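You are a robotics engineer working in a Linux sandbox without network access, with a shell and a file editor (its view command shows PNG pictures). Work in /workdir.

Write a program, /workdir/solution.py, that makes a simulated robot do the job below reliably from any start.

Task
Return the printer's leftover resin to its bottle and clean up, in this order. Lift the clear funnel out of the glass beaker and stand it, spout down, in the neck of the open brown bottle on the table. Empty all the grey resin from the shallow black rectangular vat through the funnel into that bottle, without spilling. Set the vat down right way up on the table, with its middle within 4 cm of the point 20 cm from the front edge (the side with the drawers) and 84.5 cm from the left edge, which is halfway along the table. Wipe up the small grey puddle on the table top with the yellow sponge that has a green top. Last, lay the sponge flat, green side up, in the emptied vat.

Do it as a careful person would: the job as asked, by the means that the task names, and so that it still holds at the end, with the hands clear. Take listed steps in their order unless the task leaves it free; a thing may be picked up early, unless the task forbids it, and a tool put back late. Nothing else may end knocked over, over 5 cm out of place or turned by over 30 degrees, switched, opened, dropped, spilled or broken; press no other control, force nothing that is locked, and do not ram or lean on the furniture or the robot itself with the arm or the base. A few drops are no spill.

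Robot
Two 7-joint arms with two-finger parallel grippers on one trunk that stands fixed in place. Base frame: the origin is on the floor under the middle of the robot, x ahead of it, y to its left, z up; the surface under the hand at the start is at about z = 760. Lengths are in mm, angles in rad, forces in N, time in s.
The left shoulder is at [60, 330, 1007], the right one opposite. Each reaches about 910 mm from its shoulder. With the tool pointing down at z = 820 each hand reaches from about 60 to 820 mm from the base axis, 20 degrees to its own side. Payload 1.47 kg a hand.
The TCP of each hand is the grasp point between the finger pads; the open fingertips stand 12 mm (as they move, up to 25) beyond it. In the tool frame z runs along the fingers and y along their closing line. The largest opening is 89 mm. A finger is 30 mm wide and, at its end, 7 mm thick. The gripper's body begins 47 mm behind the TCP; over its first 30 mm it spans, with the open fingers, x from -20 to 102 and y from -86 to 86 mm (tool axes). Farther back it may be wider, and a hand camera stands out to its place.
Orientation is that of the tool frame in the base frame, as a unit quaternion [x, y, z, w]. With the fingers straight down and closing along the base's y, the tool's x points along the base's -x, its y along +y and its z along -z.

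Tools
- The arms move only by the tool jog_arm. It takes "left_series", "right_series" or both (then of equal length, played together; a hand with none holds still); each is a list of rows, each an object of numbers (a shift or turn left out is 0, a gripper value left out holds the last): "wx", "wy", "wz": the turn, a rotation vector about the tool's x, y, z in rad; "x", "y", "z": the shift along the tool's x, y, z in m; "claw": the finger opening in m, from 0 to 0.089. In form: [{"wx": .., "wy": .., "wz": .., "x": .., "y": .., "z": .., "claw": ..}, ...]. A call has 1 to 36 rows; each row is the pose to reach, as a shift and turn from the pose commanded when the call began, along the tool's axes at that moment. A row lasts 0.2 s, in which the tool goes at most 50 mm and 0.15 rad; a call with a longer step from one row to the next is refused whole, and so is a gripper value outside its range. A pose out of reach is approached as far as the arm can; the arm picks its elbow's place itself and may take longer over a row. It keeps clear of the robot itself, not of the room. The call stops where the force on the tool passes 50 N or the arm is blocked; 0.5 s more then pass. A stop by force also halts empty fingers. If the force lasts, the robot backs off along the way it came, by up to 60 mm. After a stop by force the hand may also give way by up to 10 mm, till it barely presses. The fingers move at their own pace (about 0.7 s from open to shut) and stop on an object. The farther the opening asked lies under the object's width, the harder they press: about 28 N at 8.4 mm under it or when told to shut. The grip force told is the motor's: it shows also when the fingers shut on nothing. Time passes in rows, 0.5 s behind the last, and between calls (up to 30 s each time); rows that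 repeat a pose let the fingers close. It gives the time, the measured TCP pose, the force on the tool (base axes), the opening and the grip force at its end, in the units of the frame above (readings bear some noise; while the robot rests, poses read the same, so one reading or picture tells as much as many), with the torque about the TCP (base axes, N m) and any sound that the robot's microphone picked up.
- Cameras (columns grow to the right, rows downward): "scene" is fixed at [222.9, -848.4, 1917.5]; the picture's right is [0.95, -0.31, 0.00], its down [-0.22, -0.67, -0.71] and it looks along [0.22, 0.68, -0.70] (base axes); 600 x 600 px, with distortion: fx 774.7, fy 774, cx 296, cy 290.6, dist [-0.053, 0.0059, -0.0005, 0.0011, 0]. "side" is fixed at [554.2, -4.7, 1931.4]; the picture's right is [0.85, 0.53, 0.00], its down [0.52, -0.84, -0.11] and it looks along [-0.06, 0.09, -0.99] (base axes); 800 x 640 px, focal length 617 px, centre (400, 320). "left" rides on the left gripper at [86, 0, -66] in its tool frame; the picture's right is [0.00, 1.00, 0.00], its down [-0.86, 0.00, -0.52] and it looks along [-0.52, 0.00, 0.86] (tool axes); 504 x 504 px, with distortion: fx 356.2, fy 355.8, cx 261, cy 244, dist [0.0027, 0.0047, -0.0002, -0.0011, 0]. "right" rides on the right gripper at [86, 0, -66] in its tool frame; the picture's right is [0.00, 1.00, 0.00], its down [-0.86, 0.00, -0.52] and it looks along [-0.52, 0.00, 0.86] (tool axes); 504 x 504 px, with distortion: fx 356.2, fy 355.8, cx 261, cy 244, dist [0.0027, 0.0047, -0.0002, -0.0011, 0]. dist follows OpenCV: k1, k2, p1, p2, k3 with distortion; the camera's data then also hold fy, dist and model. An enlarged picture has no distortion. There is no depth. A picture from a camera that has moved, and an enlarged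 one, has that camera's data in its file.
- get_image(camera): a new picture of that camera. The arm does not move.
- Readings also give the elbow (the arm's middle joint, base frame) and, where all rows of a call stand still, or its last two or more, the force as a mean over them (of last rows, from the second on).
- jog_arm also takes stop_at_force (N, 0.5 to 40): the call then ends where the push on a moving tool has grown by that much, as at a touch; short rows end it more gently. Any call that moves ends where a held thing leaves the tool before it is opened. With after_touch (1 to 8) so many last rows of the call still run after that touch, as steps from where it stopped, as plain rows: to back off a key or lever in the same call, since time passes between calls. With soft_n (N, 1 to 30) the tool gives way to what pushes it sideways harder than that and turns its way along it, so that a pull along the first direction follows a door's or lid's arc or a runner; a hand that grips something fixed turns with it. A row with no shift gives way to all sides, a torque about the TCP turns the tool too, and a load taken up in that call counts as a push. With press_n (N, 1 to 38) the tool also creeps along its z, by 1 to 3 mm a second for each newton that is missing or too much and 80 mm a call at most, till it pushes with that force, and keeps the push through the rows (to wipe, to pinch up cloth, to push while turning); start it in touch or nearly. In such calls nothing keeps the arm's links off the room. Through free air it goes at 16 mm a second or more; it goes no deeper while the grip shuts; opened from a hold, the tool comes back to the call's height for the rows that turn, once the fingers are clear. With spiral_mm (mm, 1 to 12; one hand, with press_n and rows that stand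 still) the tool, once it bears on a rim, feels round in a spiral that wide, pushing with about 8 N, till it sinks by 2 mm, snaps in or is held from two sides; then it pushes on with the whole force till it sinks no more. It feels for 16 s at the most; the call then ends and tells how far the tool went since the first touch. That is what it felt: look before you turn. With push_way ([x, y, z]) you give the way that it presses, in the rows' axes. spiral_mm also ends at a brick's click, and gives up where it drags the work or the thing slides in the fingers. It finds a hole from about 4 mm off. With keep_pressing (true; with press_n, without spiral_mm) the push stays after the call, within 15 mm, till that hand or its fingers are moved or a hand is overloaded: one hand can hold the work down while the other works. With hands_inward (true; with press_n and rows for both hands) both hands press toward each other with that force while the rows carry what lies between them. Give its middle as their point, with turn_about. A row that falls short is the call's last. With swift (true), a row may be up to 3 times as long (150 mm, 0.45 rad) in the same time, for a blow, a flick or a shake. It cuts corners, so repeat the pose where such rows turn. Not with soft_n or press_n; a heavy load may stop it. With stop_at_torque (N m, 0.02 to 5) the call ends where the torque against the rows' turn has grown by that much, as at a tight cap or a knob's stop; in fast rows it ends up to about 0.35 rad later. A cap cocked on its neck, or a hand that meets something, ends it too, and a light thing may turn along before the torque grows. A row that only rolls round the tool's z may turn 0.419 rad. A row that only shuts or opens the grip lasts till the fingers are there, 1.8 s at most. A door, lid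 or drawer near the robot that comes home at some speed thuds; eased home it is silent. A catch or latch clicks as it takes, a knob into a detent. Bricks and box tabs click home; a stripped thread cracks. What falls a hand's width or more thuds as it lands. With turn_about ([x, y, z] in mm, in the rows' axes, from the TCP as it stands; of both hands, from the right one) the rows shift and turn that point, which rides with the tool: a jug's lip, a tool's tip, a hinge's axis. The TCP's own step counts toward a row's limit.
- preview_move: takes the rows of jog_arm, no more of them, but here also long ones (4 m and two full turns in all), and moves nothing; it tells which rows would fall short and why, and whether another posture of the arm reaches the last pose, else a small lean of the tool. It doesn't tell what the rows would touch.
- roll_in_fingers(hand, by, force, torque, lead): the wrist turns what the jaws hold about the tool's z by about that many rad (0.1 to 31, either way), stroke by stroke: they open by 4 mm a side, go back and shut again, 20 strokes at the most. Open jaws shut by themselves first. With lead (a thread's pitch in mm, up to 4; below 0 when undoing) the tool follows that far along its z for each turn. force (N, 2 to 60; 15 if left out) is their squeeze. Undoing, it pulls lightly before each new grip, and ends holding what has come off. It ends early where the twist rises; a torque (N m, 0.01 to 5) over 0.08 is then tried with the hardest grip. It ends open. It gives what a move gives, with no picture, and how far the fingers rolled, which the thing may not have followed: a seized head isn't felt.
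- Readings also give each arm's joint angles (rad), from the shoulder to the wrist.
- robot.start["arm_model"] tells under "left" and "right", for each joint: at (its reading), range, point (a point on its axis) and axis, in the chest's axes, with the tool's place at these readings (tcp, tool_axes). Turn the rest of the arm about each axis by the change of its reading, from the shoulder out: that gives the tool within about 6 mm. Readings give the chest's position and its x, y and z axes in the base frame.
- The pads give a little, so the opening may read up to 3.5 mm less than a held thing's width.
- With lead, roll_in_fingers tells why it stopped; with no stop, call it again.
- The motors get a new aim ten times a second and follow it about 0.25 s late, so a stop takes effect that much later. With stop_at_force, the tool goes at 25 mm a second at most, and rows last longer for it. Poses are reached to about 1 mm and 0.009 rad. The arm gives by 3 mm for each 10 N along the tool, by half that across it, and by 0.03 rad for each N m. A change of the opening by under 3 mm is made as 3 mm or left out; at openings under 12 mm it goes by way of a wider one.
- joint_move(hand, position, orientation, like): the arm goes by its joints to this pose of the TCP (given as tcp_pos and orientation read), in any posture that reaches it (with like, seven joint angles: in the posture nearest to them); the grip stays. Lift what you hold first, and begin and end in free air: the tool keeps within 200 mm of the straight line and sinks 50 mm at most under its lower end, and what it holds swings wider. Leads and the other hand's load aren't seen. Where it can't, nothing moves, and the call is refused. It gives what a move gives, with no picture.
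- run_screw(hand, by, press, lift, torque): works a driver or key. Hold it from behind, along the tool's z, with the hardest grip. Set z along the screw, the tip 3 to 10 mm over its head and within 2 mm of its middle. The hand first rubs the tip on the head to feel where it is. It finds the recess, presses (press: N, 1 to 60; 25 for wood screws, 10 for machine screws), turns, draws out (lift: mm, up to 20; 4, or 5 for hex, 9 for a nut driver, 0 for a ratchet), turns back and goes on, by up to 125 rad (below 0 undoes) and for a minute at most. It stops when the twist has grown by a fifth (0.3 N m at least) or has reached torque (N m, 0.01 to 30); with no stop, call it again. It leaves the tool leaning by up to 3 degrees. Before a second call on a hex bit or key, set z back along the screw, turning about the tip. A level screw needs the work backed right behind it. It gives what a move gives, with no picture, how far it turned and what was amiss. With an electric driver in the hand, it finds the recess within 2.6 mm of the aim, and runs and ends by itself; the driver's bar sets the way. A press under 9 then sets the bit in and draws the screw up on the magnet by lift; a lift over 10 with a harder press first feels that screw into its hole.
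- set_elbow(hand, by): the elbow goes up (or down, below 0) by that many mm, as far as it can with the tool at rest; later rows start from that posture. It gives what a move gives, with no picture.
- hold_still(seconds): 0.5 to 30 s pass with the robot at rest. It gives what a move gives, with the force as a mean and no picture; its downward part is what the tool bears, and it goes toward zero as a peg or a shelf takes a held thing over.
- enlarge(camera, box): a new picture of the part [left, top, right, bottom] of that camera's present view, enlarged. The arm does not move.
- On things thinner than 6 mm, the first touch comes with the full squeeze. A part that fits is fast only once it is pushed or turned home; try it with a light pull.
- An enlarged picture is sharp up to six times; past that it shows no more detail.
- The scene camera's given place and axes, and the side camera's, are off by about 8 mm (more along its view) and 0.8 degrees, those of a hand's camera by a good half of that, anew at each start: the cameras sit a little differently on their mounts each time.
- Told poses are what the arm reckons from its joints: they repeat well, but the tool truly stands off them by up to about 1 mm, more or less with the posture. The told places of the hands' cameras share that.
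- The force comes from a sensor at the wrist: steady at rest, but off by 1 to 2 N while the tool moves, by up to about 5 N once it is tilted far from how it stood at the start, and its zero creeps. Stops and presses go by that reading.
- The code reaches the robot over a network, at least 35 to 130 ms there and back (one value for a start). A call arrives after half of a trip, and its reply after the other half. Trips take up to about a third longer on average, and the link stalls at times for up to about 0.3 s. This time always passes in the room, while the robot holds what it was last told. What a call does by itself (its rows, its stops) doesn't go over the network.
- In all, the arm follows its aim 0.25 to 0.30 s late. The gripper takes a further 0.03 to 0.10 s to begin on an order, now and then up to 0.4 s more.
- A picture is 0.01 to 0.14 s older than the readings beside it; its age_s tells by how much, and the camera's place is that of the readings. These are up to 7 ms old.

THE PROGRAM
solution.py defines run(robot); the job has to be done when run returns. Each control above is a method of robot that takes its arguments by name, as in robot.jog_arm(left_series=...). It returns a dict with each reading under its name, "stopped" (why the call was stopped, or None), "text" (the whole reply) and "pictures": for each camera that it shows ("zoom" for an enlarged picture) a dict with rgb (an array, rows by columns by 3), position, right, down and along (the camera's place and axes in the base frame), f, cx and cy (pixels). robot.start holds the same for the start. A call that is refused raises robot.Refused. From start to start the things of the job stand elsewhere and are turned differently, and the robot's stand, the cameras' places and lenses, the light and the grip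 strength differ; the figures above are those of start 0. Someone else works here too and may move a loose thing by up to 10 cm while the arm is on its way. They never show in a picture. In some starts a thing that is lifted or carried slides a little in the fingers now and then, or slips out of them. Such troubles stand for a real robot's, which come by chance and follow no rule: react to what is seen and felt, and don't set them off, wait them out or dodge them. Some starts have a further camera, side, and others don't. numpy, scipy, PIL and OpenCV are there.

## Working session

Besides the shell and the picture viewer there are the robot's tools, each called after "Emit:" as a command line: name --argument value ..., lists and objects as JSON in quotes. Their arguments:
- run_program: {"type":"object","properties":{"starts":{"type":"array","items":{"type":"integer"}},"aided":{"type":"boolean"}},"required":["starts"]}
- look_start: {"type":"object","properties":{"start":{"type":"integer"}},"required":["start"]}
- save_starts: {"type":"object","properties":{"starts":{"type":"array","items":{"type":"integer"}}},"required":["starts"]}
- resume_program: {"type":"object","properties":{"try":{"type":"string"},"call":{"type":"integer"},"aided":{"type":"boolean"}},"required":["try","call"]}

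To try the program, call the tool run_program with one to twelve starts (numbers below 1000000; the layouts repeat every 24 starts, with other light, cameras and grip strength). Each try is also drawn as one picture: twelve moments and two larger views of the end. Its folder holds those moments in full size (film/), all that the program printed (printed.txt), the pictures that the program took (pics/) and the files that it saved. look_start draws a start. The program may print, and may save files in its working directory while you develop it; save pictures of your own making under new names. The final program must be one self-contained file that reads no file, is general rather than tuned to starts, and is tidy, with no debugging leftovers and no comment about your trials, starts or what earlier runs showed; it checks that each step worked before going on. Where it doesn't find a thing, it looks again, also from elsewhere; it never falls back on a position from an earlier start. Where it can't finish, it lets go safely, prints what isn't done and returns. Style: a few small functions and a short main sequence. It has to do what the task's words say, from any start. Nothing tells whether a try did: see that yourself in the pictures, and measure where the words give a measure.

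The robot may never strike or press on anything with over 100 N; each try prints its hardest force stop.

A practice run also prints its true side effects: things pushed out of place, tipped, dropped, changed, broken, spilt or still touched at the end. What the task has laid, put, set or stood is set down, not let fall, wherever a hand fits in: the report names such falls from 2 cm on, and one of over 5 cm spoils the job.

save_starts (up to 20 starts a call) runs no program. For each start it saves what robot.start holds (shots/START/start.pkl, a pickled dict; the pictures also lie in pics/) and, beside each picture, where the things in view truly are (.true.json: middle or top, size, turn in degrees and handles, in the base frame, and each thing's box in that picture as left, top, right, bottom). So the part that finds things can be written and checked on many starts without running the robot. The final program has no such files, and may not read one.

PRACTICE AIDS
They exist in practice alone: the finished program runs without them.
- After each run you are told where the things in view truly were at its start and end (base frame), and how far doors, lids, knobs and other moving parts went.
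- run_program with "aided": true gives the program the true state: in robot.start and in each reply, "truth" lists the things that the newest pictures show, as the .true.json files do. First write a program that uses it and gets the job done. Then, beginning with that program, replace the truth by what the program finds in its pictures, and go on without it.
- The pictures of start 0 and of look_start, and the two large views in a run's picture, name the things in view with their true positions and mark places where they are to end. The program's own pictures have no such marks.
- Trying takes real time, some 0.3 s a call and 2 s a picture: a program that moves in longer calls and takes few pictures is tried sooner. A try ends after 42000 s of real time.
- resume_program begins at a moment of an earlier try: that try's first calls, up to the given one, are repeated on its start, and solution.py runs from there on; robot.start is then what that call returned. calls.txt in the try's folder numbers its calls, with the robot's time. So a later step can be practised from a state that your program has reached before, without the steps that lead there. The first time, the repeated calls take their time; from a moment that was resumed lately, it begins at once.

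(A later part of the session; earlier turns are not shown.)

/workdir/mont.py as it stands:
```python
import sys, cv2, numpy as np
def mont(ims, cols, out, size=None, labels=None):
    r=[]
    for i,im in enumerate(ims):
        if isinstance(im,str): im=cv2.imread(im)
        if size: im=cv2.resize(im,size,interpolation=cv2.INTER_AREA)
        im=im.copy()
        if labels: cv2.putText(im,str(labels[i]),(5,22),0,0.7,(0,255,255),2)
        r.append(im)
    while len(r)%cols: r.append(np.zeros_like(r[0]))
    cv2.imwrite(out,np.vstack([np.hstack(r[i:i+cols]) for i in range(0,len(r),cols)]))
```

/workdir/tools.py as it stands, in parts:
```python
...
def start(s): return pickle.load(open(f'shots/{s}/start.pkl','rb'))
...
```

```bash
cd /workdir && wc -l core.py && sed -n 1,380p core.py
```

```text
752 core.py
"""Returns leftover resin to its bottle and cleans up, guided by the hand cameras.

Lengths are in mm and angles in degrees. A pose is a 4x4 matrix in the base frame;
a grip is the pose of the tool in the frame of the thing that it holds.
"""
from collections import Counter, namedtuple
from contextlib import suppress
from itertools import product

import cv2
import numpy as np
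from numpy.linalg import inv, norm
from scipy.spatial.transform import Rotation

X, Y, Z = RED, GREEN, BLUE = np.eye(3)
WOOD = RED - (GREEN + BLUE) / 2
TABLE = 760            # height of the table top
TRAVEL = 1050          # tool height that clears the bottle with the funnel in it
SEATED = 48.5          # the rim of the seated funnel above the top of the neck
GOAL = (200, -845, 0)  # the vat's place, from the table's front left corner
SHADE = (280, -230, 445)  # the underside of the lamp shade that hangs over the table, from the vat's place


class Mishap(Exception):
    """Something did not go as expected."""


class FellShort(Mishap):
    """An arm did not get to its pose."""


def expect(condition, complaint, kind=Mishap):
    if not condition:
        raise kind(complaint)


# ---------------------------------------------------------------- poses

def shift(*offset):
    pose = np.eye(4)
    pose[:3, 3] = np.hstack(offset)
    return pose


def turn(axis, angle):
    pose = np.eye(4)
    pose[:3, :3] = Rotation.from_rotvec(axis / norm(axis) * angle, degrees=True).as_matrix()
    return pose


def place(pose):
    return pose[:3, 3]


def moved_to(pose, point):
    return shift(point - place(pose)) @ pose


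def apply(pose, points):
    return np.asarray(points) @ pose[:3, :3].T + place(pose)


def rotvec(pose):
    return Rotation.from_matrix(pose[:3, :3]).as_rotvec()


def heading(vector):
    return np.degrees(np.arctan2(vector[1], vector[0]))


def slant(vector):
    return np.degrees(np.arctan2(norm(vector[:2]), abs(vector[2])))


def leaning(lean):
    """The tool pointing down and leaning towards +x, with its camera on the upper side."""
    return turn(Y, -lean) @ turn(X, 180)


def raised(pose):
    return shift(max(0, TRAVEL - pose[2, 3]) * Z) @ pose


def between(start, end, step, swing):
    """Poses from start to end, at most step mm and swing degrees apart."""
    way, rotation = place(end) - place(start), rotvec(inv(start) @ end)
    count = int(max(norm(way) / step, np.degrees(norm(rotation)) / swing)) + 1
    for part in np.linspace(0, 1, count + 1)[1:]:
        pose = shift(part * way) @ start
        pose[:3, :3] = start[:3, :3] @ Rotation.from_rotvec(part * rotation).as_matrix()
        yield pose


# ---------------------------------------------------------------- seeing
# An outline has a row for each edge point: its place, its outward normal, the weights of the
# step in log colour across it, whether it shows only facing the camera (1) or away (-1), and
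# how far to either side that step holds.

def edge(start, end, outward, tint, facing=0, count=12):
    return np.c_[np.linspace(start, end, count), np.tile(np.r_[outward, tint, facing, np.inf], (count, 1))]


def ring(radius, centre, tint, facing=0, count=48, width=np.inf):
    outward = np.array([turn(Z, 360 * i / count)[:3, 0] for i in range(count)])
    return np.c_[centre + radius * outward, outward, np.tile(np.r_[tint, facing, width], (count, 1))]


def rectangle(x, y, z, tint, facing=0):
    return np.vstack([edge((s * x, 6 - y, z), (s * x, y - 6, z), s * X, tint, facing) for s in (1, -1)]
                     + [edge((6 - x, s * y, z), (x - 6, s * y, z), s * Y, tint, facing) for s in (1, -1)])


def vat_outline(level):
    outer, inner = 2 * (RED + WOOD), -3 * BLUE
    return np.vstack([rectangle(81.5, 54.3, 26, outer, -1), rectangle(81.5, 54.3, 0, outer, 1),
                      rectangle(73.5, 45, 26, inner, 1), rectangle(73.5, 45, level, inner, -1)])


def wall_outline(side):
    """The screws on one long wall of the vat, and that wall's far end."""
    screws = [ring(radius, (x, 51 * side, 26.5), weight * GREEN, count=8)
              for x in range(-60, 61, 30) for radius, weight in ((1.7, -4), (0.6, 4))]
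    return np.vstack(screws + [edge((81.5, 45 * side, 26), (81.5, 10 * side, 26), X, 2 * (RED + WOOD), count=8)])


FINGERS = np.vstack([part for s in (1, -1) for part in (
    edge((15, 47 * s, 12), (15, 50.5 * s, 12), Z, 3 * RED, count=4),
    edge((11, 44.4 * s, 11), (-11, 44.4 * s, 11), Z, 3 * RED),
    edge((-15, 44.4 * s, 7), (-15, 44.4 * s, -20), -X, 3 * RED),
    edge((15, 51.4 * s, 10), (15, 51.4 * s, -2), s * Y, 3 * RED))])
TABLE_EDGES = edge(-10 * Y, -1100 * Y, -X, -4 * WOOD, count=130), edge(10 * X, 350 * X, Y, -4 * WOOD, count=48)
FUNNEL_RIM = np.vstack([ring(44.7, 0, -3 * BLUE), ring(41.5, 0, 8 * BLUE, width=1.6)])
FUNNEL_WITH_SPOUT = np.vstack([FUNNEL_RIM, ring(6, -86 * Z, -3 * BLUE, count=16)])
BOTTLE = np.vstack([ring(radius, z * Z, 6 * RED - BLUE, facing) for radius, z, facing in ((15.5, 0, 0), (38, -43, -1), (38, -167, 1))])

# The outline, the heights over the table at which its frame may lie, how far its height and
# its turns about x, y and z may be off, the least quality of a match, and the edges' sharpness.
Shape = namedtuple("Shape", "outline heights freedom least blur", defaults=[0])
SHAPES = {
    "funnel": Shape(FUNNEL_RIM, (114, 168 + SEATED), (5, 12, 12, 0), 0.5),
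    "bottle": Shape(BOTTLE, (168,), (0, 0, 0, 0), 0.48),
    "vat": Shape(vat_outline(8), (0,), (0, 0, 0, 90), 0.42),
    "sponge": Shape(rectangle(47, 31.7, 32, 3 * (RED - GREEN)), (0,), (4, 0, 0, 90), 0.5),
    "puddle": Shape(ring(32, 0, 2 * WOOD - BLUE), (0,), (0, 0, 0, 0), 0.55, 5),
}


class View:
    """A hand camera's picture as log colours, with the map from the base frame to its pixels."""

    def __init__(self, picture, camera_error=0):
        lens = np.array([[picture["f"], 0, picture["cx"]], [0, picture.get("fy", picture["f"]), picture["cy"]], [0, 0, 1]])
        rgb = cv2.undistort(picture["rgb"], lens, np.array(picture.get("dist", np.zeros(5))))
        self.colour = np.log(cv2.GaussianBlur(rgb.astype(np.float32), (0, 0), 0.8) + 10)
        self.colour[:3] = self.colour[-3:] = self.colour[:, :3] = self.colour[:, -3:] = np.nan
        self.eye = picture["position"] + camera_error
        axes = np.array([picture["right"], picture["down"], picture["along"]])
        self.matrix = lens @ np.c_[axes, -axes @ self.eye]

    def hide(self, pose, corners):
        hull = cv2.convexHull(np.column_stack(self.pixels(pose, np.array(corners))).astype(np.int32))
        cv2.fillConvexPoly(self.colour, hull, (np.nan,) * 3)

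    def hide_fingers(self, tool, opening):
        tip = np.interp(opening, (30, 60, 89), (26, 22, 13))
        finger = ((-1.5, tip), (9, tip), (-1.5, tip - 45), (16, tip - 45))
        linkage = ((3, tip - 30), (22, tip - 30), (3, -60), (50, -60))
        for side, part in product((1, -1), (finger, linkage)):
            self.hide(tool, [(x, side * (opening / 2 + y), z) for x in (-16, 16) for y, z in part])

    def pixels(self, poses, points):
        points = np.c_[points, np.ones(len(points))].T.astype(np.float32)
        u, v, depth = np.moveaxis((self.matrix @ poses).astype(np.float32) @ points, -2, 0)
        return u / np.maximum(depth, 1), v / np.maximum(depth, 1)

    def sample(self, poses, points):
        """The colour of each point in each pose; NaN where it can't be seen."""
        return cv2.remap(self.colour, *self.pixels(poses, points), cv2.INTER_LINEAR, borderValue=(np.nan,) * 3)

    def contrast(self, outline, poses, gap):
        """How well each edge point shows in each pose, from -1 to 1, judged gap mm to either side."""
        points, outward, tint, facing = outline[:, :3], outline[:, 3:6], outline[:, 6:9], outline[:, 9]
        aside = np.minimum(gap, outline[:, 10:]) * outward
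        step = self.sample(poses, points + aside) - self.sample(poses, points - aside)
        eye = np.einsum("kji,kj->ki", poses[:, :3, :3], self.eye - poses[:, :3, 3])
        shows = facing * (eye @ outward.T - (points * outward).sum(1)) >= 0
        return np.where(shows, np.tanh(np.einsum("knc,nc->kn", step, tint.astype(np.float32))), np.nan)


def match_quality(outline, views, pose, gap):
    """How well the outline shows, from -1 to 1, in the view that shows it best."""
    seen = [view.contrast(outline, pose[None], gap) for view in views]
    return max(np.nansum(each) / max(np.isfinite(each).sum(), 40) for each in seen)


def fit(outline, views, guess, spread, count=30000, pivot=None, coarse=5, blur=0):
    """The pose that lays the outline best on the views, and the quality of that match.

    It lies within spread (three shifts, three turns, in the pivot's frame) of the guess.
    """
    random = np.random.default_rng(0)
    spread = np.array(spread, float)
    pivot = guess if pivot is None else pivot
    fine = max(blur, min(norm(view.eye - place(guess)) for view in views) / 300)
    offsets = random.uniform(-1, 1, (count, 6)) * spread
    offsets[:1000] *= 0.1
    for gap in np.geomspace(max(coarse, fine), fine, 10):
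        poses = np.tile(np.eye(4), (len(offsets), 1, 1))
        poses[:, :3, 3] = offsets[:, :3]
        poses[:, :3, :3] = Rotation.from_rotvec(offsets[:, 3:], degrees=True).as_matrix()
        poses = pivot @ poses @ inv(pivot) @ guess
        scores = np.concatenate([sum(np.nansum(view.contrast(outline, batch, gap) - 0.25, axis=1).clip(0) for view in views)
                                 for batch in np.array_split(poses, len(poses) // 4000 + 1)])
        top = np.argsort(-scores)[:40]
        tries = offsets[top].repeat(30, 0) + 0.4 * np.minimum(gap, spread) * random.normal(size=(1200, 6))
        offsets = np.r_[offsets[top], np.clip(tries, -spread, spread)]
    return poses[top[0]], match_quality(outline, views, poses[top[0]], 1.5 * fine)


def best(outline, views, matches):
    """The match on which the views agree most."""
    return max(matches, key=lambda match: sum(max(0, match_quality(outline, [view], match[0], 1.5)) for view in views))


def grey_area(views, centre):
    """The area round a point of the table, in mm2, that no view shows as bare wood."""
    grid = np.array([(x, y, 0) for x, y in product(range(-90, 91, 2), repeat=2) if np.hypot(x, y) < 90])
    wood = [view.sample(shift(centre)[None], grid)[0] @ WOOD for view in views]
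    bare = np.any([shade > 0.55 * np.nanmedian(shade) for shade in wood], axis=0)
    return 4 * np.sum(~bare & (norm(grid, axis=1) < 65))


# ---------------------------------------------------------------- moving

# Spheres that stand for the fingers, the gripper, the wrist and the camera, in the tool's frame.
HAND = np.array([(0, side * y, z, radius) for side in (1, -1) for y, z, radius in ((38, -2, 16), (48, -30, 18), (56, -58, 25))]
                + [(0, 0, -85, 50), (0, 0, -130, 56), (0, 0, -190, 50), (0, 0, -247, 90), (90, 0, -80, 24)], float)
BRISK, GENTLE = (35, 7), (11, 2.5)  # mm and degrees for each row
EASY_POSTURE = [0, -1.1, 0, 2.6, 0, 1.3, 0]


class Arm:
    def __init__(self, robot, side):
        self.robot, self.side = robot, side
        outward = Y if side == "left" else -Y
        self.shoulder = 60 * X + 330 * outward + 1007 * Z
        self.home = self.facing(self.shoulder + 210 * X + 190 * outward + 70 * Z, 20)
        self.aside = self.facing(self.shoulder + 30 * X + 290 * outward + 70 * Z, 20)
        self.pace = BRISK
        self.camera_error, self.camera_quality = np.zeros(3), 0.3
        self.read(robot.start)

    def read(self, reply):
        self.pose = shift(reply[self.side + "_tcp_pos"])
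        self.pose[:3, :3] = Rotation.from_quat(reply[self.side + "_orientation"]).as_matrix()
        self.width, self.joints = reply[self.side + "_width"], reply[self.side + "_joint angles"]
        self.holds = self.width > 2 and reply[self.side + "_grasp_force"] > 1

    def is_at(self, pose):
        return norm(place(self.pose) - place(pose)) < 25

    def bearing(self, point):
        return heading(point - self.shoulder)

    def facing(self, point, lean):
        return shift(point) @ turn(Z, self.bearing(point)) @ leaning(lean)

    def twist(self, pose):
        """How far the wrist is rolled from the middle of its range."""
        return (heading(pose[:3, 1]) - self.bearing(place(pose)) + 270) % 360 - 180

    def slack(self, pose, flipped=False):
        """The reach that is left over in this pose. The wrist flips where the arm has to fold up."""
        to_wrist = apply(inv(pose), self.shoulder) + 247 * Z
        return 649 - np.hypot(to_wrist[2], norm(to_wrist[:2]) + (76 if flipped else -76))

    def series(self, poses, **extra):
        """The poses as rows for this arm."""
        changes = [inv(self.pose) @ pose for pose in poses]
        rows = [dict(zip(("x", "y", "z", "wx", "wy", "wz"), np.r_[place(change) / 1000, rotvec(change)].tolist()), **extra)
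                for change in changes]
        return {self.side + "_series": rows}

    def reaches(self, poses):
        return "every row is in reach" in self.robot.preview_move(**self.series(poses))["text"]

    def follow(self, poses, opening=None, **options):
        """Runs through the poses, a row each. Tells whether a guarded move ended at a touch."""
        poses = list(poses)
        poses[:1] = between(self.pose, poses[0], 45, 8)
        fingers = {} if opening is None else {"claw": opening / 1000}
        for first in range(0, len(poses), 34):
            part = poses[first:first + 34]
            reply = self.robot.jog_arm(**self.series(part + part[-1:] * 2, **fingers), **options)
            self.read(reply)
            if reply["stopped"] and "stop_at_force" in options:
                return True
            expect(not reply["stopped"], reply["stopped"])
            expect(self.is_at(part[-1]), f"the {self.side} arm fell short", FellShort)
        return False

    def move(self, pose, pace=None, **options):
        return self.follow(between(self.pose, pose, *(pace or self.pace)), **options)

    def set_fingers(self, opening):
        self.follow([self.pose], opening)

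    def overhead(self, pose):
        """The pose raised to the travel height, and drawn in as far as the reach demands."""
        outward = turn(Z, self.bearing(place(pose)))[:3, 0]
        return shift(min(0, self.slack(raised(pose)) - 15) * outward) @ raised(pose)

    def travel(self, pose, **options):
        """Goes up, across and down, turning the way round that the wrist allows."""
        stops = [self.pose, pose]
        if norm((place(pose) - place(self.pose))[:2]) > 30:
            up, over = self.overhead(self.pose), self.overhead(pose)
            swing = self.twist(over) - self.twist(up) + self.bearing(place(over)) - self.bearing(place(up))
            stops[1:1] = up, self.overhead(moved_to(turn(Z, swing / 2) @ up, (place(up) + place(over)) / 2)), over
        self.follow([row for start, end in zip(stops, stops[1:]) for row in between(start, end, *self.pace)], **options)

    def park(self):
        """Goes to its side. An arm that has wound up unwinds by its joints, farther out where there is room."""
        if self.is_at(self.home):
            return
        with suppress(FellShort):
            self.travel(self.home)
            if abs(self.joints[2]) < 0.8 and self.joints[5] > 0:
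                return
            self.move(self.aside)
        expect(self.pose[2, 3] > TRAVEL - 20, f"the {self.side} arm is stuck")
        with suppress(self.robot.Refused):
            self.read(self.robot.joint_move(hand=self.side, position=place(self.aside).tolist(), like=EASY_POSTURE,
                                            orientation=Rotation.from_rotvec(rotvec(self.aside)).as_quat().tolist()))
        self.travel(self.home)

    def hover(self, pose, **options):
        """Travels to a pose high over the table, by way of the parking place if the arm winds up."""
        try:
            self.travel(pose, **options)
        except FellShort:
            self.park()
            self.travel(pose, **options)

    def look(self):
        """A new view. Wide open fingers show how the camera sits on its mount, which corrects all views."""
        picture = self.robot.get_image(camera=self.side)["pictures"][self.side]
        if self.width > 88:
            fingers, quality = fit(FINGERS, [View(picture)], self.pose, (18, 18, 18, 0, 0, 0), 8000)
            if quality > self.camera_quality:
                self.camera_error, self.camera_quality = place(inv(fingers) @ self.pose), quality
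        view = View(picture, self.pose[:3, :3] @ self.camera_error)
        view.hide_fingers(self.pose, self.width)
        return view


# ---------------------------------------------------------------- planning

def clearance(pose, end, radius, free_side=1):
    """The gap between the hand and an upright cylinder that is free above (1) or below (-1) its end."""
    offsets = apply(pose, HAND[:, :3]) - end
    beside, beyond = norm(offsets[:, :2], axis=1) - radius, free_side * offsets[:, 2]
    return min(np.hypot(beside.clip(0), beyond.clip(0)) - HAND[:, 3])


def crowding(poses, posts):
    return sum(max(0, 40 - min(clearance(pose, *post) for pose in poses)) ** 2 for post in posts) / 8


def effort(arm, pose, posts):
    """How awkward it is for the arm to come down to a pose between posts."""
    way_in = [pose, raised(pose)] + [shift(height * Z) @ pose @ shift(-70 * Z) for height in (0, 65, 130)]
    stretch = max(0, 45 - min(arm.slack(pose), arm.slack(raised(pose)) + 15))
    twist = abs(arm.twist(pose))
    return twist / 2 + 10 * max(0, twist - 160) + slant(pose[:3, 2]) + crowding(way_in, posts) + stretch ** 2 / 4


def seat_pose(job, arm, grip):
    """The funnel's pose in the bottle, turned to suit the arm that holds it."""
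    seat = place(job.where("bottle")) + SEATED * Z
```

```bash
cd /workdir && sed -n 380,800p core.py
```

```text
    seat = place(job.where("bottle")) + SEATED * Z
    poses = {yaw: shift(seat) @ turn(Z, arm.bearing(seat) + yaw) for yaw in range(-40, 41, 10)}
    return poses[min(poses, key=lambda yaw: abs(yaw) + effort(arm, poses[yaw] @ grip, [job.shade()]))]


def pour_pose(arm, grip, rim, tilt):
    """The tool's pose with the vat tipped over the far corner of the gripped wall, above the funnel."""
    side = np.sign(grip[1, 3])
    tipped = turn(turn(Z, 47 * side)[:3, 1], tilt) @ shift(-80, -52 * side, -10) @ grip
    pose = corner = shift(rim + Z * np.interp(tilt, (0, 20, 90), (42, 24, 12)))
    for _ in range(4):
        pose = corner @ turn(Z, arm.bearing(place(pose)) - heading(tipped[:3, 2])) @ tipped
    return pose


def waiting_pose(arm, grip, rim):
    """The tool's pose with the vat level and the funnel in view beside it."""
    return pour_pose(arm, grip, rim, 0) @ inv(grip) @ shift(10, -65 * np.sign(grip[1, 3]), 0) @ grip


def funnel_grasps(job):
    """Pinch the side of the cone that is nearest to the shoulder."""
    funnel = job.where("funnel")
    for arm, roll in zip(job.arms, (-90, 90)):
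        grip = shift(-42 * X) @ leaning(31) @ turn(Z, roll) @ shift(-9 * Z)
        pose = funnel @ turn(Z, arm.bearing(place(funnel)) - heading(funnel[:3, 0]))
        cost = sum(effort(arm, each @ grip, [job.shade()]) for each in (pose, seat_pose(job, arm, grip)))
        yield cost + roll / 3, arm, pose, grip


def vat_grasps(job):
    """Pinch the middle of a long wall, with the fingertips just above the resin."""
    rim = place(job.where("funnel"))
    for arm, yaw, side, lean in product(job.arms, (0, 180), (1, -1), (30, 40, 50)):
        grip = shift(0, 50 * side, 9 + 15 * np.sin(np.radians(lean))) @ leaning(lean) @ shift(-24.5 * Z)
        pose = job.where("vat") @ turn(Z, yaw)
        folded = arm.slack(pose @ grip @ shift(-70 * Z)) > 280
        pouring = [waiting_pose(arm, grip, rim)] + [pour_pose(arm, grip, rim, tilt) for tilt in range(0, 91, 15)]
        stretch = np.interp(min(arm.slack(each, folded) for each in pouring[1:]), (-150, 0, 50), (350, 200, 0))
        yield effort(arm, pose @ grip, job.posts()) + stretch + crowding(pouring, [job.shade()]), arm, pose, grip


def sponge_grasps(job):
    """Squeeze the sponge across its width, with the fingertips well above its underside."""
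    for arm, yaw, lean, along in product(job.arms, (0, 180), (0, 20, 35, 45, -20), (0, -20, 20)):
        grip = shift(along, 0, 15 + 15 * np.sin(np.radians(abs(lean)))) @ leaning(lean) @ shift(-23 * Z)
        pose = job.where("sponge") @ turn(Z, yaw)
        yield effort(arm, pose @ grip, job.posts()) + 2 * abs(along), arm, pose, grip


# The grasps to choose from, where to look from first, the openings to come in with, to hold
# and to let go, the force that tells that it stands, and the pace at which it is carried.
Handling = namedtuple("Handling", "grasps lookout opening hold release touch pace")
HANDLING = {
    "funnel": Handling(funnel_grasps, (0, 0, 130), 32, 0, 26, 2.5, (15, 5)),
    "vat": Handling(vat_grasps, (-100, 0, 130), 32, 0, 28, 5, GENTLE),
    "sponge": Handling(sponge_grasps, (0, 0, 130), 78, 44, 75, 2.5, BRISK),
}
# For each arm, the tool's places and leans from which the table is surveyed.
VANTAGES = ([((500, 170, 1130), 48), ((330, 260, 1150), 40), ((330, 560, 1150), 35)],
            [((400, 10, 1130), 52), ((350, -170, 1120), 45)])
VANTAGE_SHIFTS = [(0, 0, 0), (-20, 60, 0), (10, -40, 10), (-60, 10, 20)]


# ---------------------------------------------------------------- the workplace

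class Job:
    """Where the things were last seen, what is held and what has been done."""

    def __init__(self, robot):
        self.robot, self.arms = robot, (Arm(robot, "left"), Arm(robot, "right"))
        self.shapes, self.at = dict(SHAPES), {}
        self.held = self.arm = self.grip = self.origin = None
        self.surveys, self.tried = 0, Counter()
        self.emptied = self.wiped = False

    def where(self, name):
        expect(name in self.at, f"the {name} has not been found")
        return self.at[name]

    def shade(self):
        return apply(self.where("goal"), SHADE), 185, -1

    def posts(self):
        tall = (("funnel", 44), ("beaker", 38))
        return [self.shade()] + [(place(self.at[name]), radius) for name, radius in tall if name in self.at]

    def use(self, arm):
        for other in self.arms:
            if other is not arm:
                other.park()
        self.arm = arm

    def survey(self):
        """Looks over the table with both hands, each time from other places, and notes what is there."""
        offset, views = np.array(VANTAGE_SHIFTS[self.surveys % len(VANTAGE_SHIFTS)]), []
        self.surveys += 1
        for arm, vantages in zip(self.arms, VANTAGES):
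            self.use(arm)
            for point, lean in vantages:
                arm.hover(arm.facing(point + offset, lean), opening=89)
                views.append(arm.look())
        corner, _ = fit(np.vstack(TABLE_EDGES), views, shift(230, 700, TABLE), (150, 200, 0, 0, 0, 10))
        if min(match_quality(each, views, corner, 5) for each in TABLE_EDGES) > 0.4:
            self.at.setdefault("goal", corner @ shift(GOAL))
        for name, shape in self.shapes.items():
            pose, quality = best(shape.outline, views, (
                fit(shape.outline, views, shift(550, 50, TABLE + height), (350, 400, *shape.freedom),
                    60000 + 600 * shape.freedom[3], blur=shape.blur) for height in shape.heights))
            if quality > shape.least:
                self.at[name] = pose

    def locate(self, name, view, guess=None, strictness=1):
        """Finds a thing again near its last place, and tells how far its outline has moved."""
        shape, last = self.shapes[name], self.where(name) if guess is None else guess
        height = min(shape.heights, key=lambda height: abs(TABLE + height - last[2, 3]))
        level = shift(last[:2, 3], TABLE + height) @ turn(Z, heading(last[:3, 0]))
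        pose, quality = fit(shape.outline, [view], level, (130, 130, *shape.freedom), 50000)
        expect(quality > strictness * shape.least, f"the {name} is not to be seen where it should be")
        self.at[name] = pose
        return norm(apply(pose, shape.outline[:, :3]) - apply(last, shape.outline[:, :3]), axis=1).mean()

    def approach(self, name, grip):
        """Brings the open fingers round a thing, looking on the way. False if it has moved meanwhile."""
        arm, handling = self.arm, HANDLING[name]
        arm.travel(shift(handling.lookout) @ self.at[name] @ grip @ shift(-70 * Z), opening=handling.opening)
        if self.locate(name, arm.look()) > 20:
            return False
        near = self.at[name] @ grip @ shift(-70 * Z)
        expect(not arm.move(near, stop_at_force=8), f"something is in the way to the {name}")
        if self.locate(name, arm.look()) > 12:
            return False
        if not arm.move(self.at[name] @ grip, (5, 2), stop_at_force=6):
            with suppress(Mishap):
                if self.locate(name, arm.look(), strictness=0.6) < 7:
                    return True
        arm.move(near, GENTLE)
        self.locate(name, arm.look())
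        return False

    def take(self, name):
        """Grips a thing, unless it is held already."""
        if self.held != name:
            handling = HANDLING[name]
            for _ in range(4):
                index, (_, arm, self.at[name], self.grip) = min(
                    enumerate(handling.grasps(self)), key=lambda grasp: grasp[1][0] + 30 * self.tried[name, grasp[0]])
                self.tried[name, index] += 1
                self.use(arm)
                if self.approach(name, self.grip):
                    break
            else:
                raise Mishap(f"the fingers don't get round the {name}")
            self.held, self.origin = name, self.at.pop(name)
            arm.pace = handling.pace
            arm.set_fingers(handling.hold)
        expect(self.arm.holds, f"the {name} is not in the fingers")
        return self.arm

    def lower(self, pose):
        """Lowers the held thing to a pose by touch, and tells how far above that it came to stand."""
        arm, target = self.arm, pose @ self.grip
        arm.travel(shift(70 * Z) @ target)
        if not arm.move(shift(18 * Z) @ target, (5, 2), stop_at_force=5):
            arm.move(shift(-15 * Z) @ target, (1.2, 1), stop_at_force=HANDLING[self.held].touch)
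        return arm.pose[2, 3] - target[2, 3]

    def release(self):
        """Opens the fingers and draws them out; round the sponge they open wide once above the vat's rim."""
        arm, handling = self.arm, HANDLING[self.held]
        arm.set_fingers(handling.release)
        self.held, arm.pace = None, BRISK
        arm.move(arm.pose @ shift(-12 * Z), (4, 1))
        arm.set_fingers(handling.release + 14)
        arm.move(arm.pose @ shift(-60 * Z), GENTLE)

    def put(self, pose):
        """Sets the held thing down and looks where it has ended."""
        name = self.held
        height = self.lower(pose)
        expect(self.arm.holds, f"the {name} has left the fingers")
        expect(-12 < height < 17, f"the {name} doesn't come to stand where it should")
        self.release()
        self.locate(name, self.arm.look(), pose, strictness=0.8)

    def look_past_sponge(self, point, aside):
        """A view from above a point of the table, without what the held sponge hides."""
        self.arm.hover(self.arm.facing(point, 10) @ shift(*aside, -380))
        view = self.arm.look()
        view.hide(self.arm.pose @ inv(self.grip), list(product((-50, 50), (-35, 35), (-3, 35))))
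        return view

    def vat_place(self):
        goal = self.where("goal")
        return goal @ turn(Z, self.arm.bearing(place(goal)) / 2)

    def let_go(self):
        """Puts down whatever is held in a free place, and takes the hands away."""
        if self.held:
            if self.arm.holds and self.held == "sponge":
                self.arm.park()
            if self.arm.holds:
                self.lower(self.vat_place() if self.held == "vat" else self.origin)
            self.release()
        self.use(None)


# ---------------------------------------------------------------- the steps

def stand_funnel(job):
    arm = job.take("funnel")
    job.at.setdefault("beaker", job.origin @ shift(-19 * Z))
    arm.move(shift(175 * Z) @ arm.pose)
    for _ in range(4):
        arm.travel(shift(70 * Z) @ seat_pose(job, arm, job.grip) @ job.grip)
        view, assumed = arm.look(), arm.pose @ inv(job.grip)
        funnel, quality = max((fit(FUNNEL_WITH_SPOUT, [view], assumed, spread, pivot=arm.pose, coarse=2)
                               for spread in ((8, 4, 8, 4, 6, 4), (14, 5, 16, 15, 15, 15))), key=lambda match: match[1])
        expect(arm.holds and quality > 0.33, "the funnel is not straight in the fingers")
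        job.locate("bottle", view)
        job.grip = inv(funnel) @ arm.pose
        if norm((apply(funnel, -86 * Z) - place(job.at["bottle"]))[:2]) < 4:
            job.put(seat_pose(job, arm, job.grip))
            return
    raise Mishap("the spout doesn't come over the neck")


def vat_slide(job, view):
    """How far the gripped wall has slid in the fingers, in the vat's frame; None if it can't be told."""
    side, assumed = np.sign(job.grip[1, 3]), job.arm.pose @ inv(job.grip)
    expect(job.arm.holds, "the vat has left the fingers")
    vat, quality = fit(wall_outline(side), [view], assumed, (15, 2, 15, 0, 7, 1), 120000, job.arm.pose, coarse=0.8)
    middle = np.array([0, 51 * side, 26])
    return apply(inv(assumed) @ vat, middle) - middle if quality > 0.4 else None


def check_vat_grip(job):
    view = job.arm.look()
    slide = vat_slide(job, view)
    expect(slide is not None and slide[2] > -6, "the vat has slid in the fingers")
    return view, slide


def bring_vat_to_funnel(job):
    """Carries the vat, by way of the free middle of the table, to where the funnel shows beside it."""
    arm, grip = job.arm, job.grip
    arm.move(shift(20 * Z) @ arm.pose, (3, 1))
    arm.move(shift(100 * Z) @ arm.pose)
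    check_vat_grip(job)
    level = pour_pose(arm, grip, place(job.where("funnel")), 0) @ inv(grip)
    arm.move(moved_to(level, np.r_[job.where("goal")[:2, 3], level[2, 3]]) @ grip)
    check_vat_grip(job)
    for _ in range(3):
        arm.move(waiting_pose(arm, grip, place(job.at["funnel"])))
        view, slide = check_vat_grip(job)
        if job.locate("funnel", view) < 15:
            return slide
    raise Mishap("the funnel doesn't stay in its place")


def drains(job):
    """Waits for the picture of the tipped vat's corner and the funnel to stop changing."""
    around = np.array(list(product(range(-24, 25, 2), range(-24, 25, 2), range(-20, 21, 4))))
    before = np.inf
    for _ in range(10):
        job.robot.hold_still(seconds=6)
        after = job.arm.look().sample(job.at["funnel"][None], around) @ BLUE
        if np.mean(np.abs(after - before) > 0.2) < 0.01:
            return True
        before = after
    return False


def empty_vat(job):
    arm = job.take("vat")
    slide = bring_vat_to_funnel(job)
    rim, tilt = place(job.at["funnel"]), 0

    def tip(start, end, rows):
        arm.follow(pour_pose(arm, shift(-slide) @ job.grip, rim, angle) for angle in np.linspace(start, end, rows + 1)[1:])

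    expect(arm.reaches([pour_pose(arm, job.grip, rim, angle) for angle in range(0, 91, 5)]), "this arm can't pour from here")
    arm.move(pour_pose(arm, shift(-slide) @ job.grip, rim, 0))
    try:
        for further, rows in ((15, 14), (30, 34), (45, 34), (65, 25), (88, 25)):
            tip(tilt, further, rows)
            tilt, seen = further, vat_slide(job, arm.look())
            slide = slide if seen is None else seen
        job.emptied = drains(job)
    finally:
        if job.emptied or arm.holds:
            tip(tilt, 0, 34)
    expect(job.emptied, "resin still runs from the vat")
    job.shapes["vat"] = job.shapes["vat"]._replace(outline=vat_outline(1))


def set_vat_down(job):
    job.take("vat")
    job.put(job.vat_place())


def wipe_puddle(job):
    puddle = job.where("puddle")
    arm = job.take("sponge")
    posts = job.posts() + [(apply(job.where("vat"), (x, 0, 27)), 60) for x in (-45, 45)]
    strokes = [shift(10 * np.sin(phase / 2), 50 * np.sin(phase), 0) for phase in np.linspace(0, 8 * np.pi, 89)[1:]]
    start = min((puddle @ turn(Z, yaw) for yaw in range(0, 360, 30)),
                key=lambda pose: max(effort(arm, pose @ shift(y * Y) @ job.grip, posts) for y in (-55, 55)))
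    expect(job.lower(start) < 25 and arm.holds, "the sponge doesn't come down on the puddle")
    touching = inv(start) @ arm.pose
    arm.follow((start @ stroke @ touching for stroke in strokes), press_n=6, push_way=(-arm.pose[2, :3]).tolist())
    views = []
    for aside in ((-40, -130), (-100, 130), (-40, 130), (-100, -130)):
        views.append(job.look_past_sponge(place(puddle), aside))
        if grey_area(views, place(puddle)) < 60:
            job.wiped = True
            return


def lay_sponge(job):
    arm = job.take("sponge")
    job.locate("vat", job.look_past_sponge(place(job.where("vat")), (-45, 0)))
    expect(vat_stands(job), "the vat has left its place")
    job.put(min((job.at["vat"] @ turn(Z, yaw) @ shift(2 * Z) for yaw in (0, 180)),
                key=lambda pose: effort(arm, pose @ job.grip, job.posts())))
    job.locate("vat", arm.look())


def funnel_stands(job):
    funnel = job.at.get("funnel")
    return funnel is not None and funnel[2, 3] > TABLE + 200 and slant(funnel[:3, 2]) < 15


def lies_at(job, name, other, tolerance):
    return name in job.at and other in job.at and norm(place(inv(job.at[other]) @ job.at[name])[:2] / tolerance) < 1


def vat_stands(job):
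    return lies_at(job, "vat", "goal", 25)


STEPS = (
    ("stand the funnel in the bottle", stand_funnel, funnel_stands),
    ("empty the vat", empty_vat, lambda job: job.emptied),
    ("set the vat down in its place", set_vat_down, vat_stands),
    ("wipe up the puddle", wipe_puddle, lambda job: job.wiped),
    ("lay the sponge in the vat", lay_sponge, lambda job: lies_at(job, "sponge", "vat", (30, 16))),
)


def steps_left(job):
    return [(words, step) for words, step, done in STEPS if not done(job)]


def run(robot):
    job, lost = Job(robot), True
    for _ in range(22):
        try:
            if lost:
                job.let_go()
                job.survey()
                lost = False
            for _, step in steps_left(job)[:1]:
                step(job)
        except (Mishap, robot.Refused) as trouble:
            print(f"Looking again: {trouble}")
            lost = True
        if not lost and not steps_left(job):
            break
    with suppress(Mishap, robot.Refused):
        job.let_go()
    left = "; ".join(words for words, _ in steps_left(job))
    print(f"Not done: {left}." if left else "Done.")
```

```bash
cd /workdir && cat lamp2.py; cat plan.py; cat tools.py; cat mk.sh; cat dev.py; ls
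```

```text
from core import *
from tools import start,truth
import os,time
np.set_printoptions(precision=0,suppress=True)
ol=ring(185,0,-3*BLUE,count=240)
for n in sorted(map(int,os.listdir('shots'))):
    T=np.array(truth(n)['table top']['top']); t=np.array([T[0]+80,T[1]-230,1208])
    P=start(n)['pictures']; views=[View(P[c]) for c in ('scene','side') if c in P]; t0=time.time()
    F,q=fit(ol,views,shift(700,-350,1208),(300,350,0,0,0,0),10000,coarse=12,blur=5)
    print(n,len(views),place(F)-t,'q%.2f'%q,[int(np.isfinite(v.contrast(ol,F[None],5)).sum()) for v in views],'true q%.2f'%match_quality(ol,views,shift(t),12),'%.1fs'%(time.time()-t0),flush=True)
import sys
from core import *
from tools import start,truth
from vt import t_funnel,t_bottle,t_vat,t_sponge
class R:
    def __init__(s,n): s.start=start(n)
def job_of(n):
    T=truth(n); j=Job(R(n)); j.T=T
    j.at.update(funnel=t_funnel(T),bottle=t_bottle(T),vat=t_vat(T),sponge=t_sponge(T))
    j.at['goal']=shift(np.array(T['table top']['top'])+(-200,0,0)); return j
if __name__=='__main__':
  for n in range(24):
    j=job_of(n)
    c,arm,pose,grip=min(funnel_grasps(j),key=lambda g:g[0]); S=seat_pose(j,arm,grip); out='%2d F %s %3.0f y%3.0f g%3.0f'%(n,arm.side[0],c,heading(S[:3,0])-arm.bearing(place(S)),clearance(raised(S@grip),*j.shade()))
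    j.at['beaker']=j.at['funnel']@shift(-19*Z); j.at['funnel']=shift(SEATED*Z)@j.at['bottle']
    for tag in 'VG':
        c,arm,pose,grip=min(vat_grasps(j),key=lambda g:g[0]); P=pose@grip; rim=place(j.at['funnel'])
        sl=[min(arm.slack(pour_pose(arm,grip,rim,t),f) for t in range(0,91,15)) for f in (0,1)]
        out+=' | %s %s c%3.0f L%.0f sd%2d tw%3.0f sl%3.0f/%3.0f p%3.0f/%4.0f'%(tag,arm.side[0],c,slant(P[:3,2]),np.sign(grip[1,3]),arm.twist(P),arm.slack(P),arm.slack(P@shift(-70*Z)),*sl)
        out+=' g%3.0f'%min(clearance(p,*j.shade()) for p in [waiting_pose(arm,grip,rim),raised(P)]+[pour_pose(arm,grip,rim,t) for t in range(0,91,15)])
        j.arm=arm; j.at['vat']=j.vat_place()
    c,arm,pose,grip=min(sponge_grasps(j),key=lambda g:g[0]); P=pose@grip
    way=[P]+[shift(h*Z)@P@shift(-70*Z) for h in (0,65,130)]
    out+=' | S %s c%3.0f L%3.0f tw%4.0f sl%3.0f up%3.0f gaps %s'%(arm.side[0],c,np.degrees(np.arcsin(grip[0,2])),arm.twist(P),arm.slack(P),arm.slack(raised(P)),[int(min(clearance(w,*p) for w in way)) for p in j.posts()])
    print(out)
import pickle, json, glob, numpy as np, cv2
from base import *
from mont import mont
def start(s): return pickle.load(open(f'shots/{s}/start.pkl','rb'))
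def truth(s):
    T={}
    for f in glob.glob(f'shots/{s}/pics/*.true.json'):
        for t in json.load(open(f))['things']: T[t['name']]=t
    return T
def projd(c,P):
    d=np.atleast_2d(P)-c['position']; z=d@c['along']; x=d@c['right']/z; y=d@c['down']/z
    if 'dist' in c:
        k1,k2,p1,p2,k3=c['dist']; r=x*x+y*y; g=1+k1*r+k2*r*r+k3*r**3
        x,y=x*g+2*p1*x*y+p2*(r+2*x*x),y*g+p1*(r+2*y*y)+2*p2*x*y
    return np.c_[c['cx']+c['f']*x,c['cy']+c.get('fy',c['f'])*y]
def ray(c,u,v):
    K=np.array([[c['f'],0,c['cx']],[0,c.get('fy',c['f']),c['cy']],[0,0,1]])
    x,y=cv2.undistortPoints(np.array([[[u,v]]],float),K,np.array(c.get('dist',np.zeros(5)),float))[0,0]
    return c['along']+x*c['right']+y*c['down']
def onz(c,u,v,z):
    d=ray(c,u,v); return c['position']+d*(z-c['position'][2])/d[2]
def ld(run,pat):
    return [(f,pickle.load(open(f,'rb'))) for f in sorted(glob.glob(f'runs/{run}/d*{pat}*.pkl'))]
def sheet(run,pats,out='v/a.png',cols=6,sz=320):
    L=[x for p in pats for x in ld(run,p)]
    mont([d['pic']['rgb'][...,::-1] for f,d in L],cols,out,(sz,sz),[f.split('/')[-1][1:-4] for f,d in L])
cat /workdir/core.py /workdir/dev.py > /workdir/solution.py


# ======================= development wrapper (not part of the final program)
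import pickle as _pk, sys as _sys, time as _time, builtins as _b
_LOG = open('log.txt', 'w')
def _log(*a): _b.print(*a, file=_LOG, flush=True)
_SAID = Counter()
def print(*a):
    _SAID[a[0]] += 1; _log('##', *a)
    if _SAID[a[0]] <= 3: _b.print(str(a[0])[:75])
    if _SAID[a[0]] >= 6: raise SystemExit
np.set_printoptions(precision=1, suppress=True, linewidth=200)
_TR, _N, _LAST = {}, [0], {}
_fit, _look, _run, _read, _follow = fit, Arm.look, run, Arm.read, Arm.follow
def _truth_of(name):
    t = _TR.get({'funnel': 'funnel', 'bottle': 'grey resin bottle', 'vat': 'resin vat', 'sponge': 'sponge'}.get(name))
    if not t: return None
    c = np.array(t['centre'])
    if name == 'funnel': return c - 4.5 * turn(Z, t['yaw'])[:3, 0] + 43 * Z
    return c + Z * {'bottle': 84, 'vat': -13.2, 'sponge': -16}[name]
def fit(outline, views, guess, spread, *a, **k):
    P, q = _fit(outline, views, guess, spread, *a, **k)
    f = _sys._getframe(1); who = f.f_code.co_name
    if who == '<genexpr>':
        f = f.f_back
        if f.f_code.co_name == 'best': f = f.f_back
        who = f.f_code.co_name
    name = f.f_locals.get('name') or {'stand_funnel': 'funnel', 'vat_slide': 'vat'}.get(who)
    if outline is FINGERS: _log('    cal', place(inv(P) @ guess), 'q%.2f' % q); return P, q
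    if len(outline) == 178: name = 'corner'; _log('    edges', [round(float(match_quality(e, views, P, 5)), 2) for e in TABLE_EDGES])
    t = _truth_of(name)
    _log('    fit', who, name, np.round(place(P)), 'yaw%.0f tilt%.0f q%.2f' % (heading(P[:3, 0]), slant(P[:3, 2]), q), 'd', np.round(place(inv(guess) @ P)) if who in ('locate', 'vat_slide', 'stand_funnel') else '', '' if t is None else 'ERR %s' % np.round(place(P) - t))
    return P, q
def _lookd(self):
    get = self.robot.get_image; box = {}
    class R:
        def get_image(s, **k): box.update(get(**k)); return box
    robot, self.robot = self.robot, R()
    try:
        o = R().get_image(camera=self.side)
        class R2:
            def get_image(s, **k): return o
        self.robot = R2()
        t = {a['name']: a for a in o.get('truth', [])}; _TR.update(t); _N[0] += 1
        who = _sys._getframe(1).f_code.co_name
        _log('look', _N[0], who, ' '.join('%s%s t%s' % (k[:3], np.array(t[k]['centre']).astype(int), t[k].get('tilt')) for k in ('funnel', 'resin vat', 'grey resin bottle', 'sponge') if k in t and norm(np.array(t[k]['centre']) - _LAST.get(k, 0)) > 2.5))
        _LAST.update({k: np.array(v['centre']) for k, v in t.items() if 'centre' in v})
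        v = _look(self)
    finally: self.robot = robot
    _pk.dump(dict(pic=o['pictures'][self.side], truth=t, pose=self.pose, side=self.side, width=self.width, cal=self.camera_error), open('d%02d_%s.pkl' % (_N[0], who), 'wb'))
    return v
Arm.look = _lookd
def _readd(self, r):
    _read(self, r); s = self.side
    extra = [l[:110] for l in r.get('text', '').split('\n') if not l.startswith(('left_', 'right_', 'chest', 'time')) and 'joints allow' not in l and l.strip()] if r.get('time') else ''
    _log('  %s %s %s w%s g%s F%s q%s %s' % (s[0], r.get('time'), np.round(place(self.pose)).astype(int), self.width, r[s + '_grasp_force'], np.array(r[s + '_ft_force']), np.round(self.joints, 1), extra or ''))
Arm.read = _readd
_grey = grey_area
def grey_area(*a): g = _grey(*a); _log('    grey', g); return g
def run(robot):
    _TR.update({a['name']: a for a in robot.start.get('truth', [])})
    _run(robot)
aided.py
base.py
cal.pkl
core.py
core_016.py
core_018.py
dev.py
dump.py
dv.py
g.py
lamp.py
lamp2.py
lg.py
m1.py
mk.sh
mont.py
o0.txt
o1.txt
p1.py
p2.py
p3.py
p4.py
p5.py
pics
plan.py
r1.txt
reach.py
reg.py
rs.py
runs
sh.py
shots
slips.py
solution.py
start0
t1.py
t10.py
t2.py
t3.py
t4.py
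t5.py
t6.py
t7.py
t8.py
t9.py
tf.py
tools.py
ts.py
ts2.py
v
van.py
vis.py
vt.py
```

```bash
cd /workdir && ls shots | sort -n | tr '\n' ' '; python - <<'E'
from tools import *
import cv2
ims=[]
for n in (0,31,1):
    P=start(n)['pictures']
    for c in ('scene','side'):
        ims.append(cv2.resize(P[c]['rgb'][...,::-1],(600,520)))
cv2.imwrite('v/a.png',np.vstack([np.hstack(ims[0::2]),np.hstack(ims[1::2])]))
E
```

```text
0 1 2 3 4 5 6 7 8 9 10 11 12 13 14 15 16 17 18 19 20 21 22 23 24 25 26 27 28 29 30 31 32 33 34 35 36 37 38 39 
```

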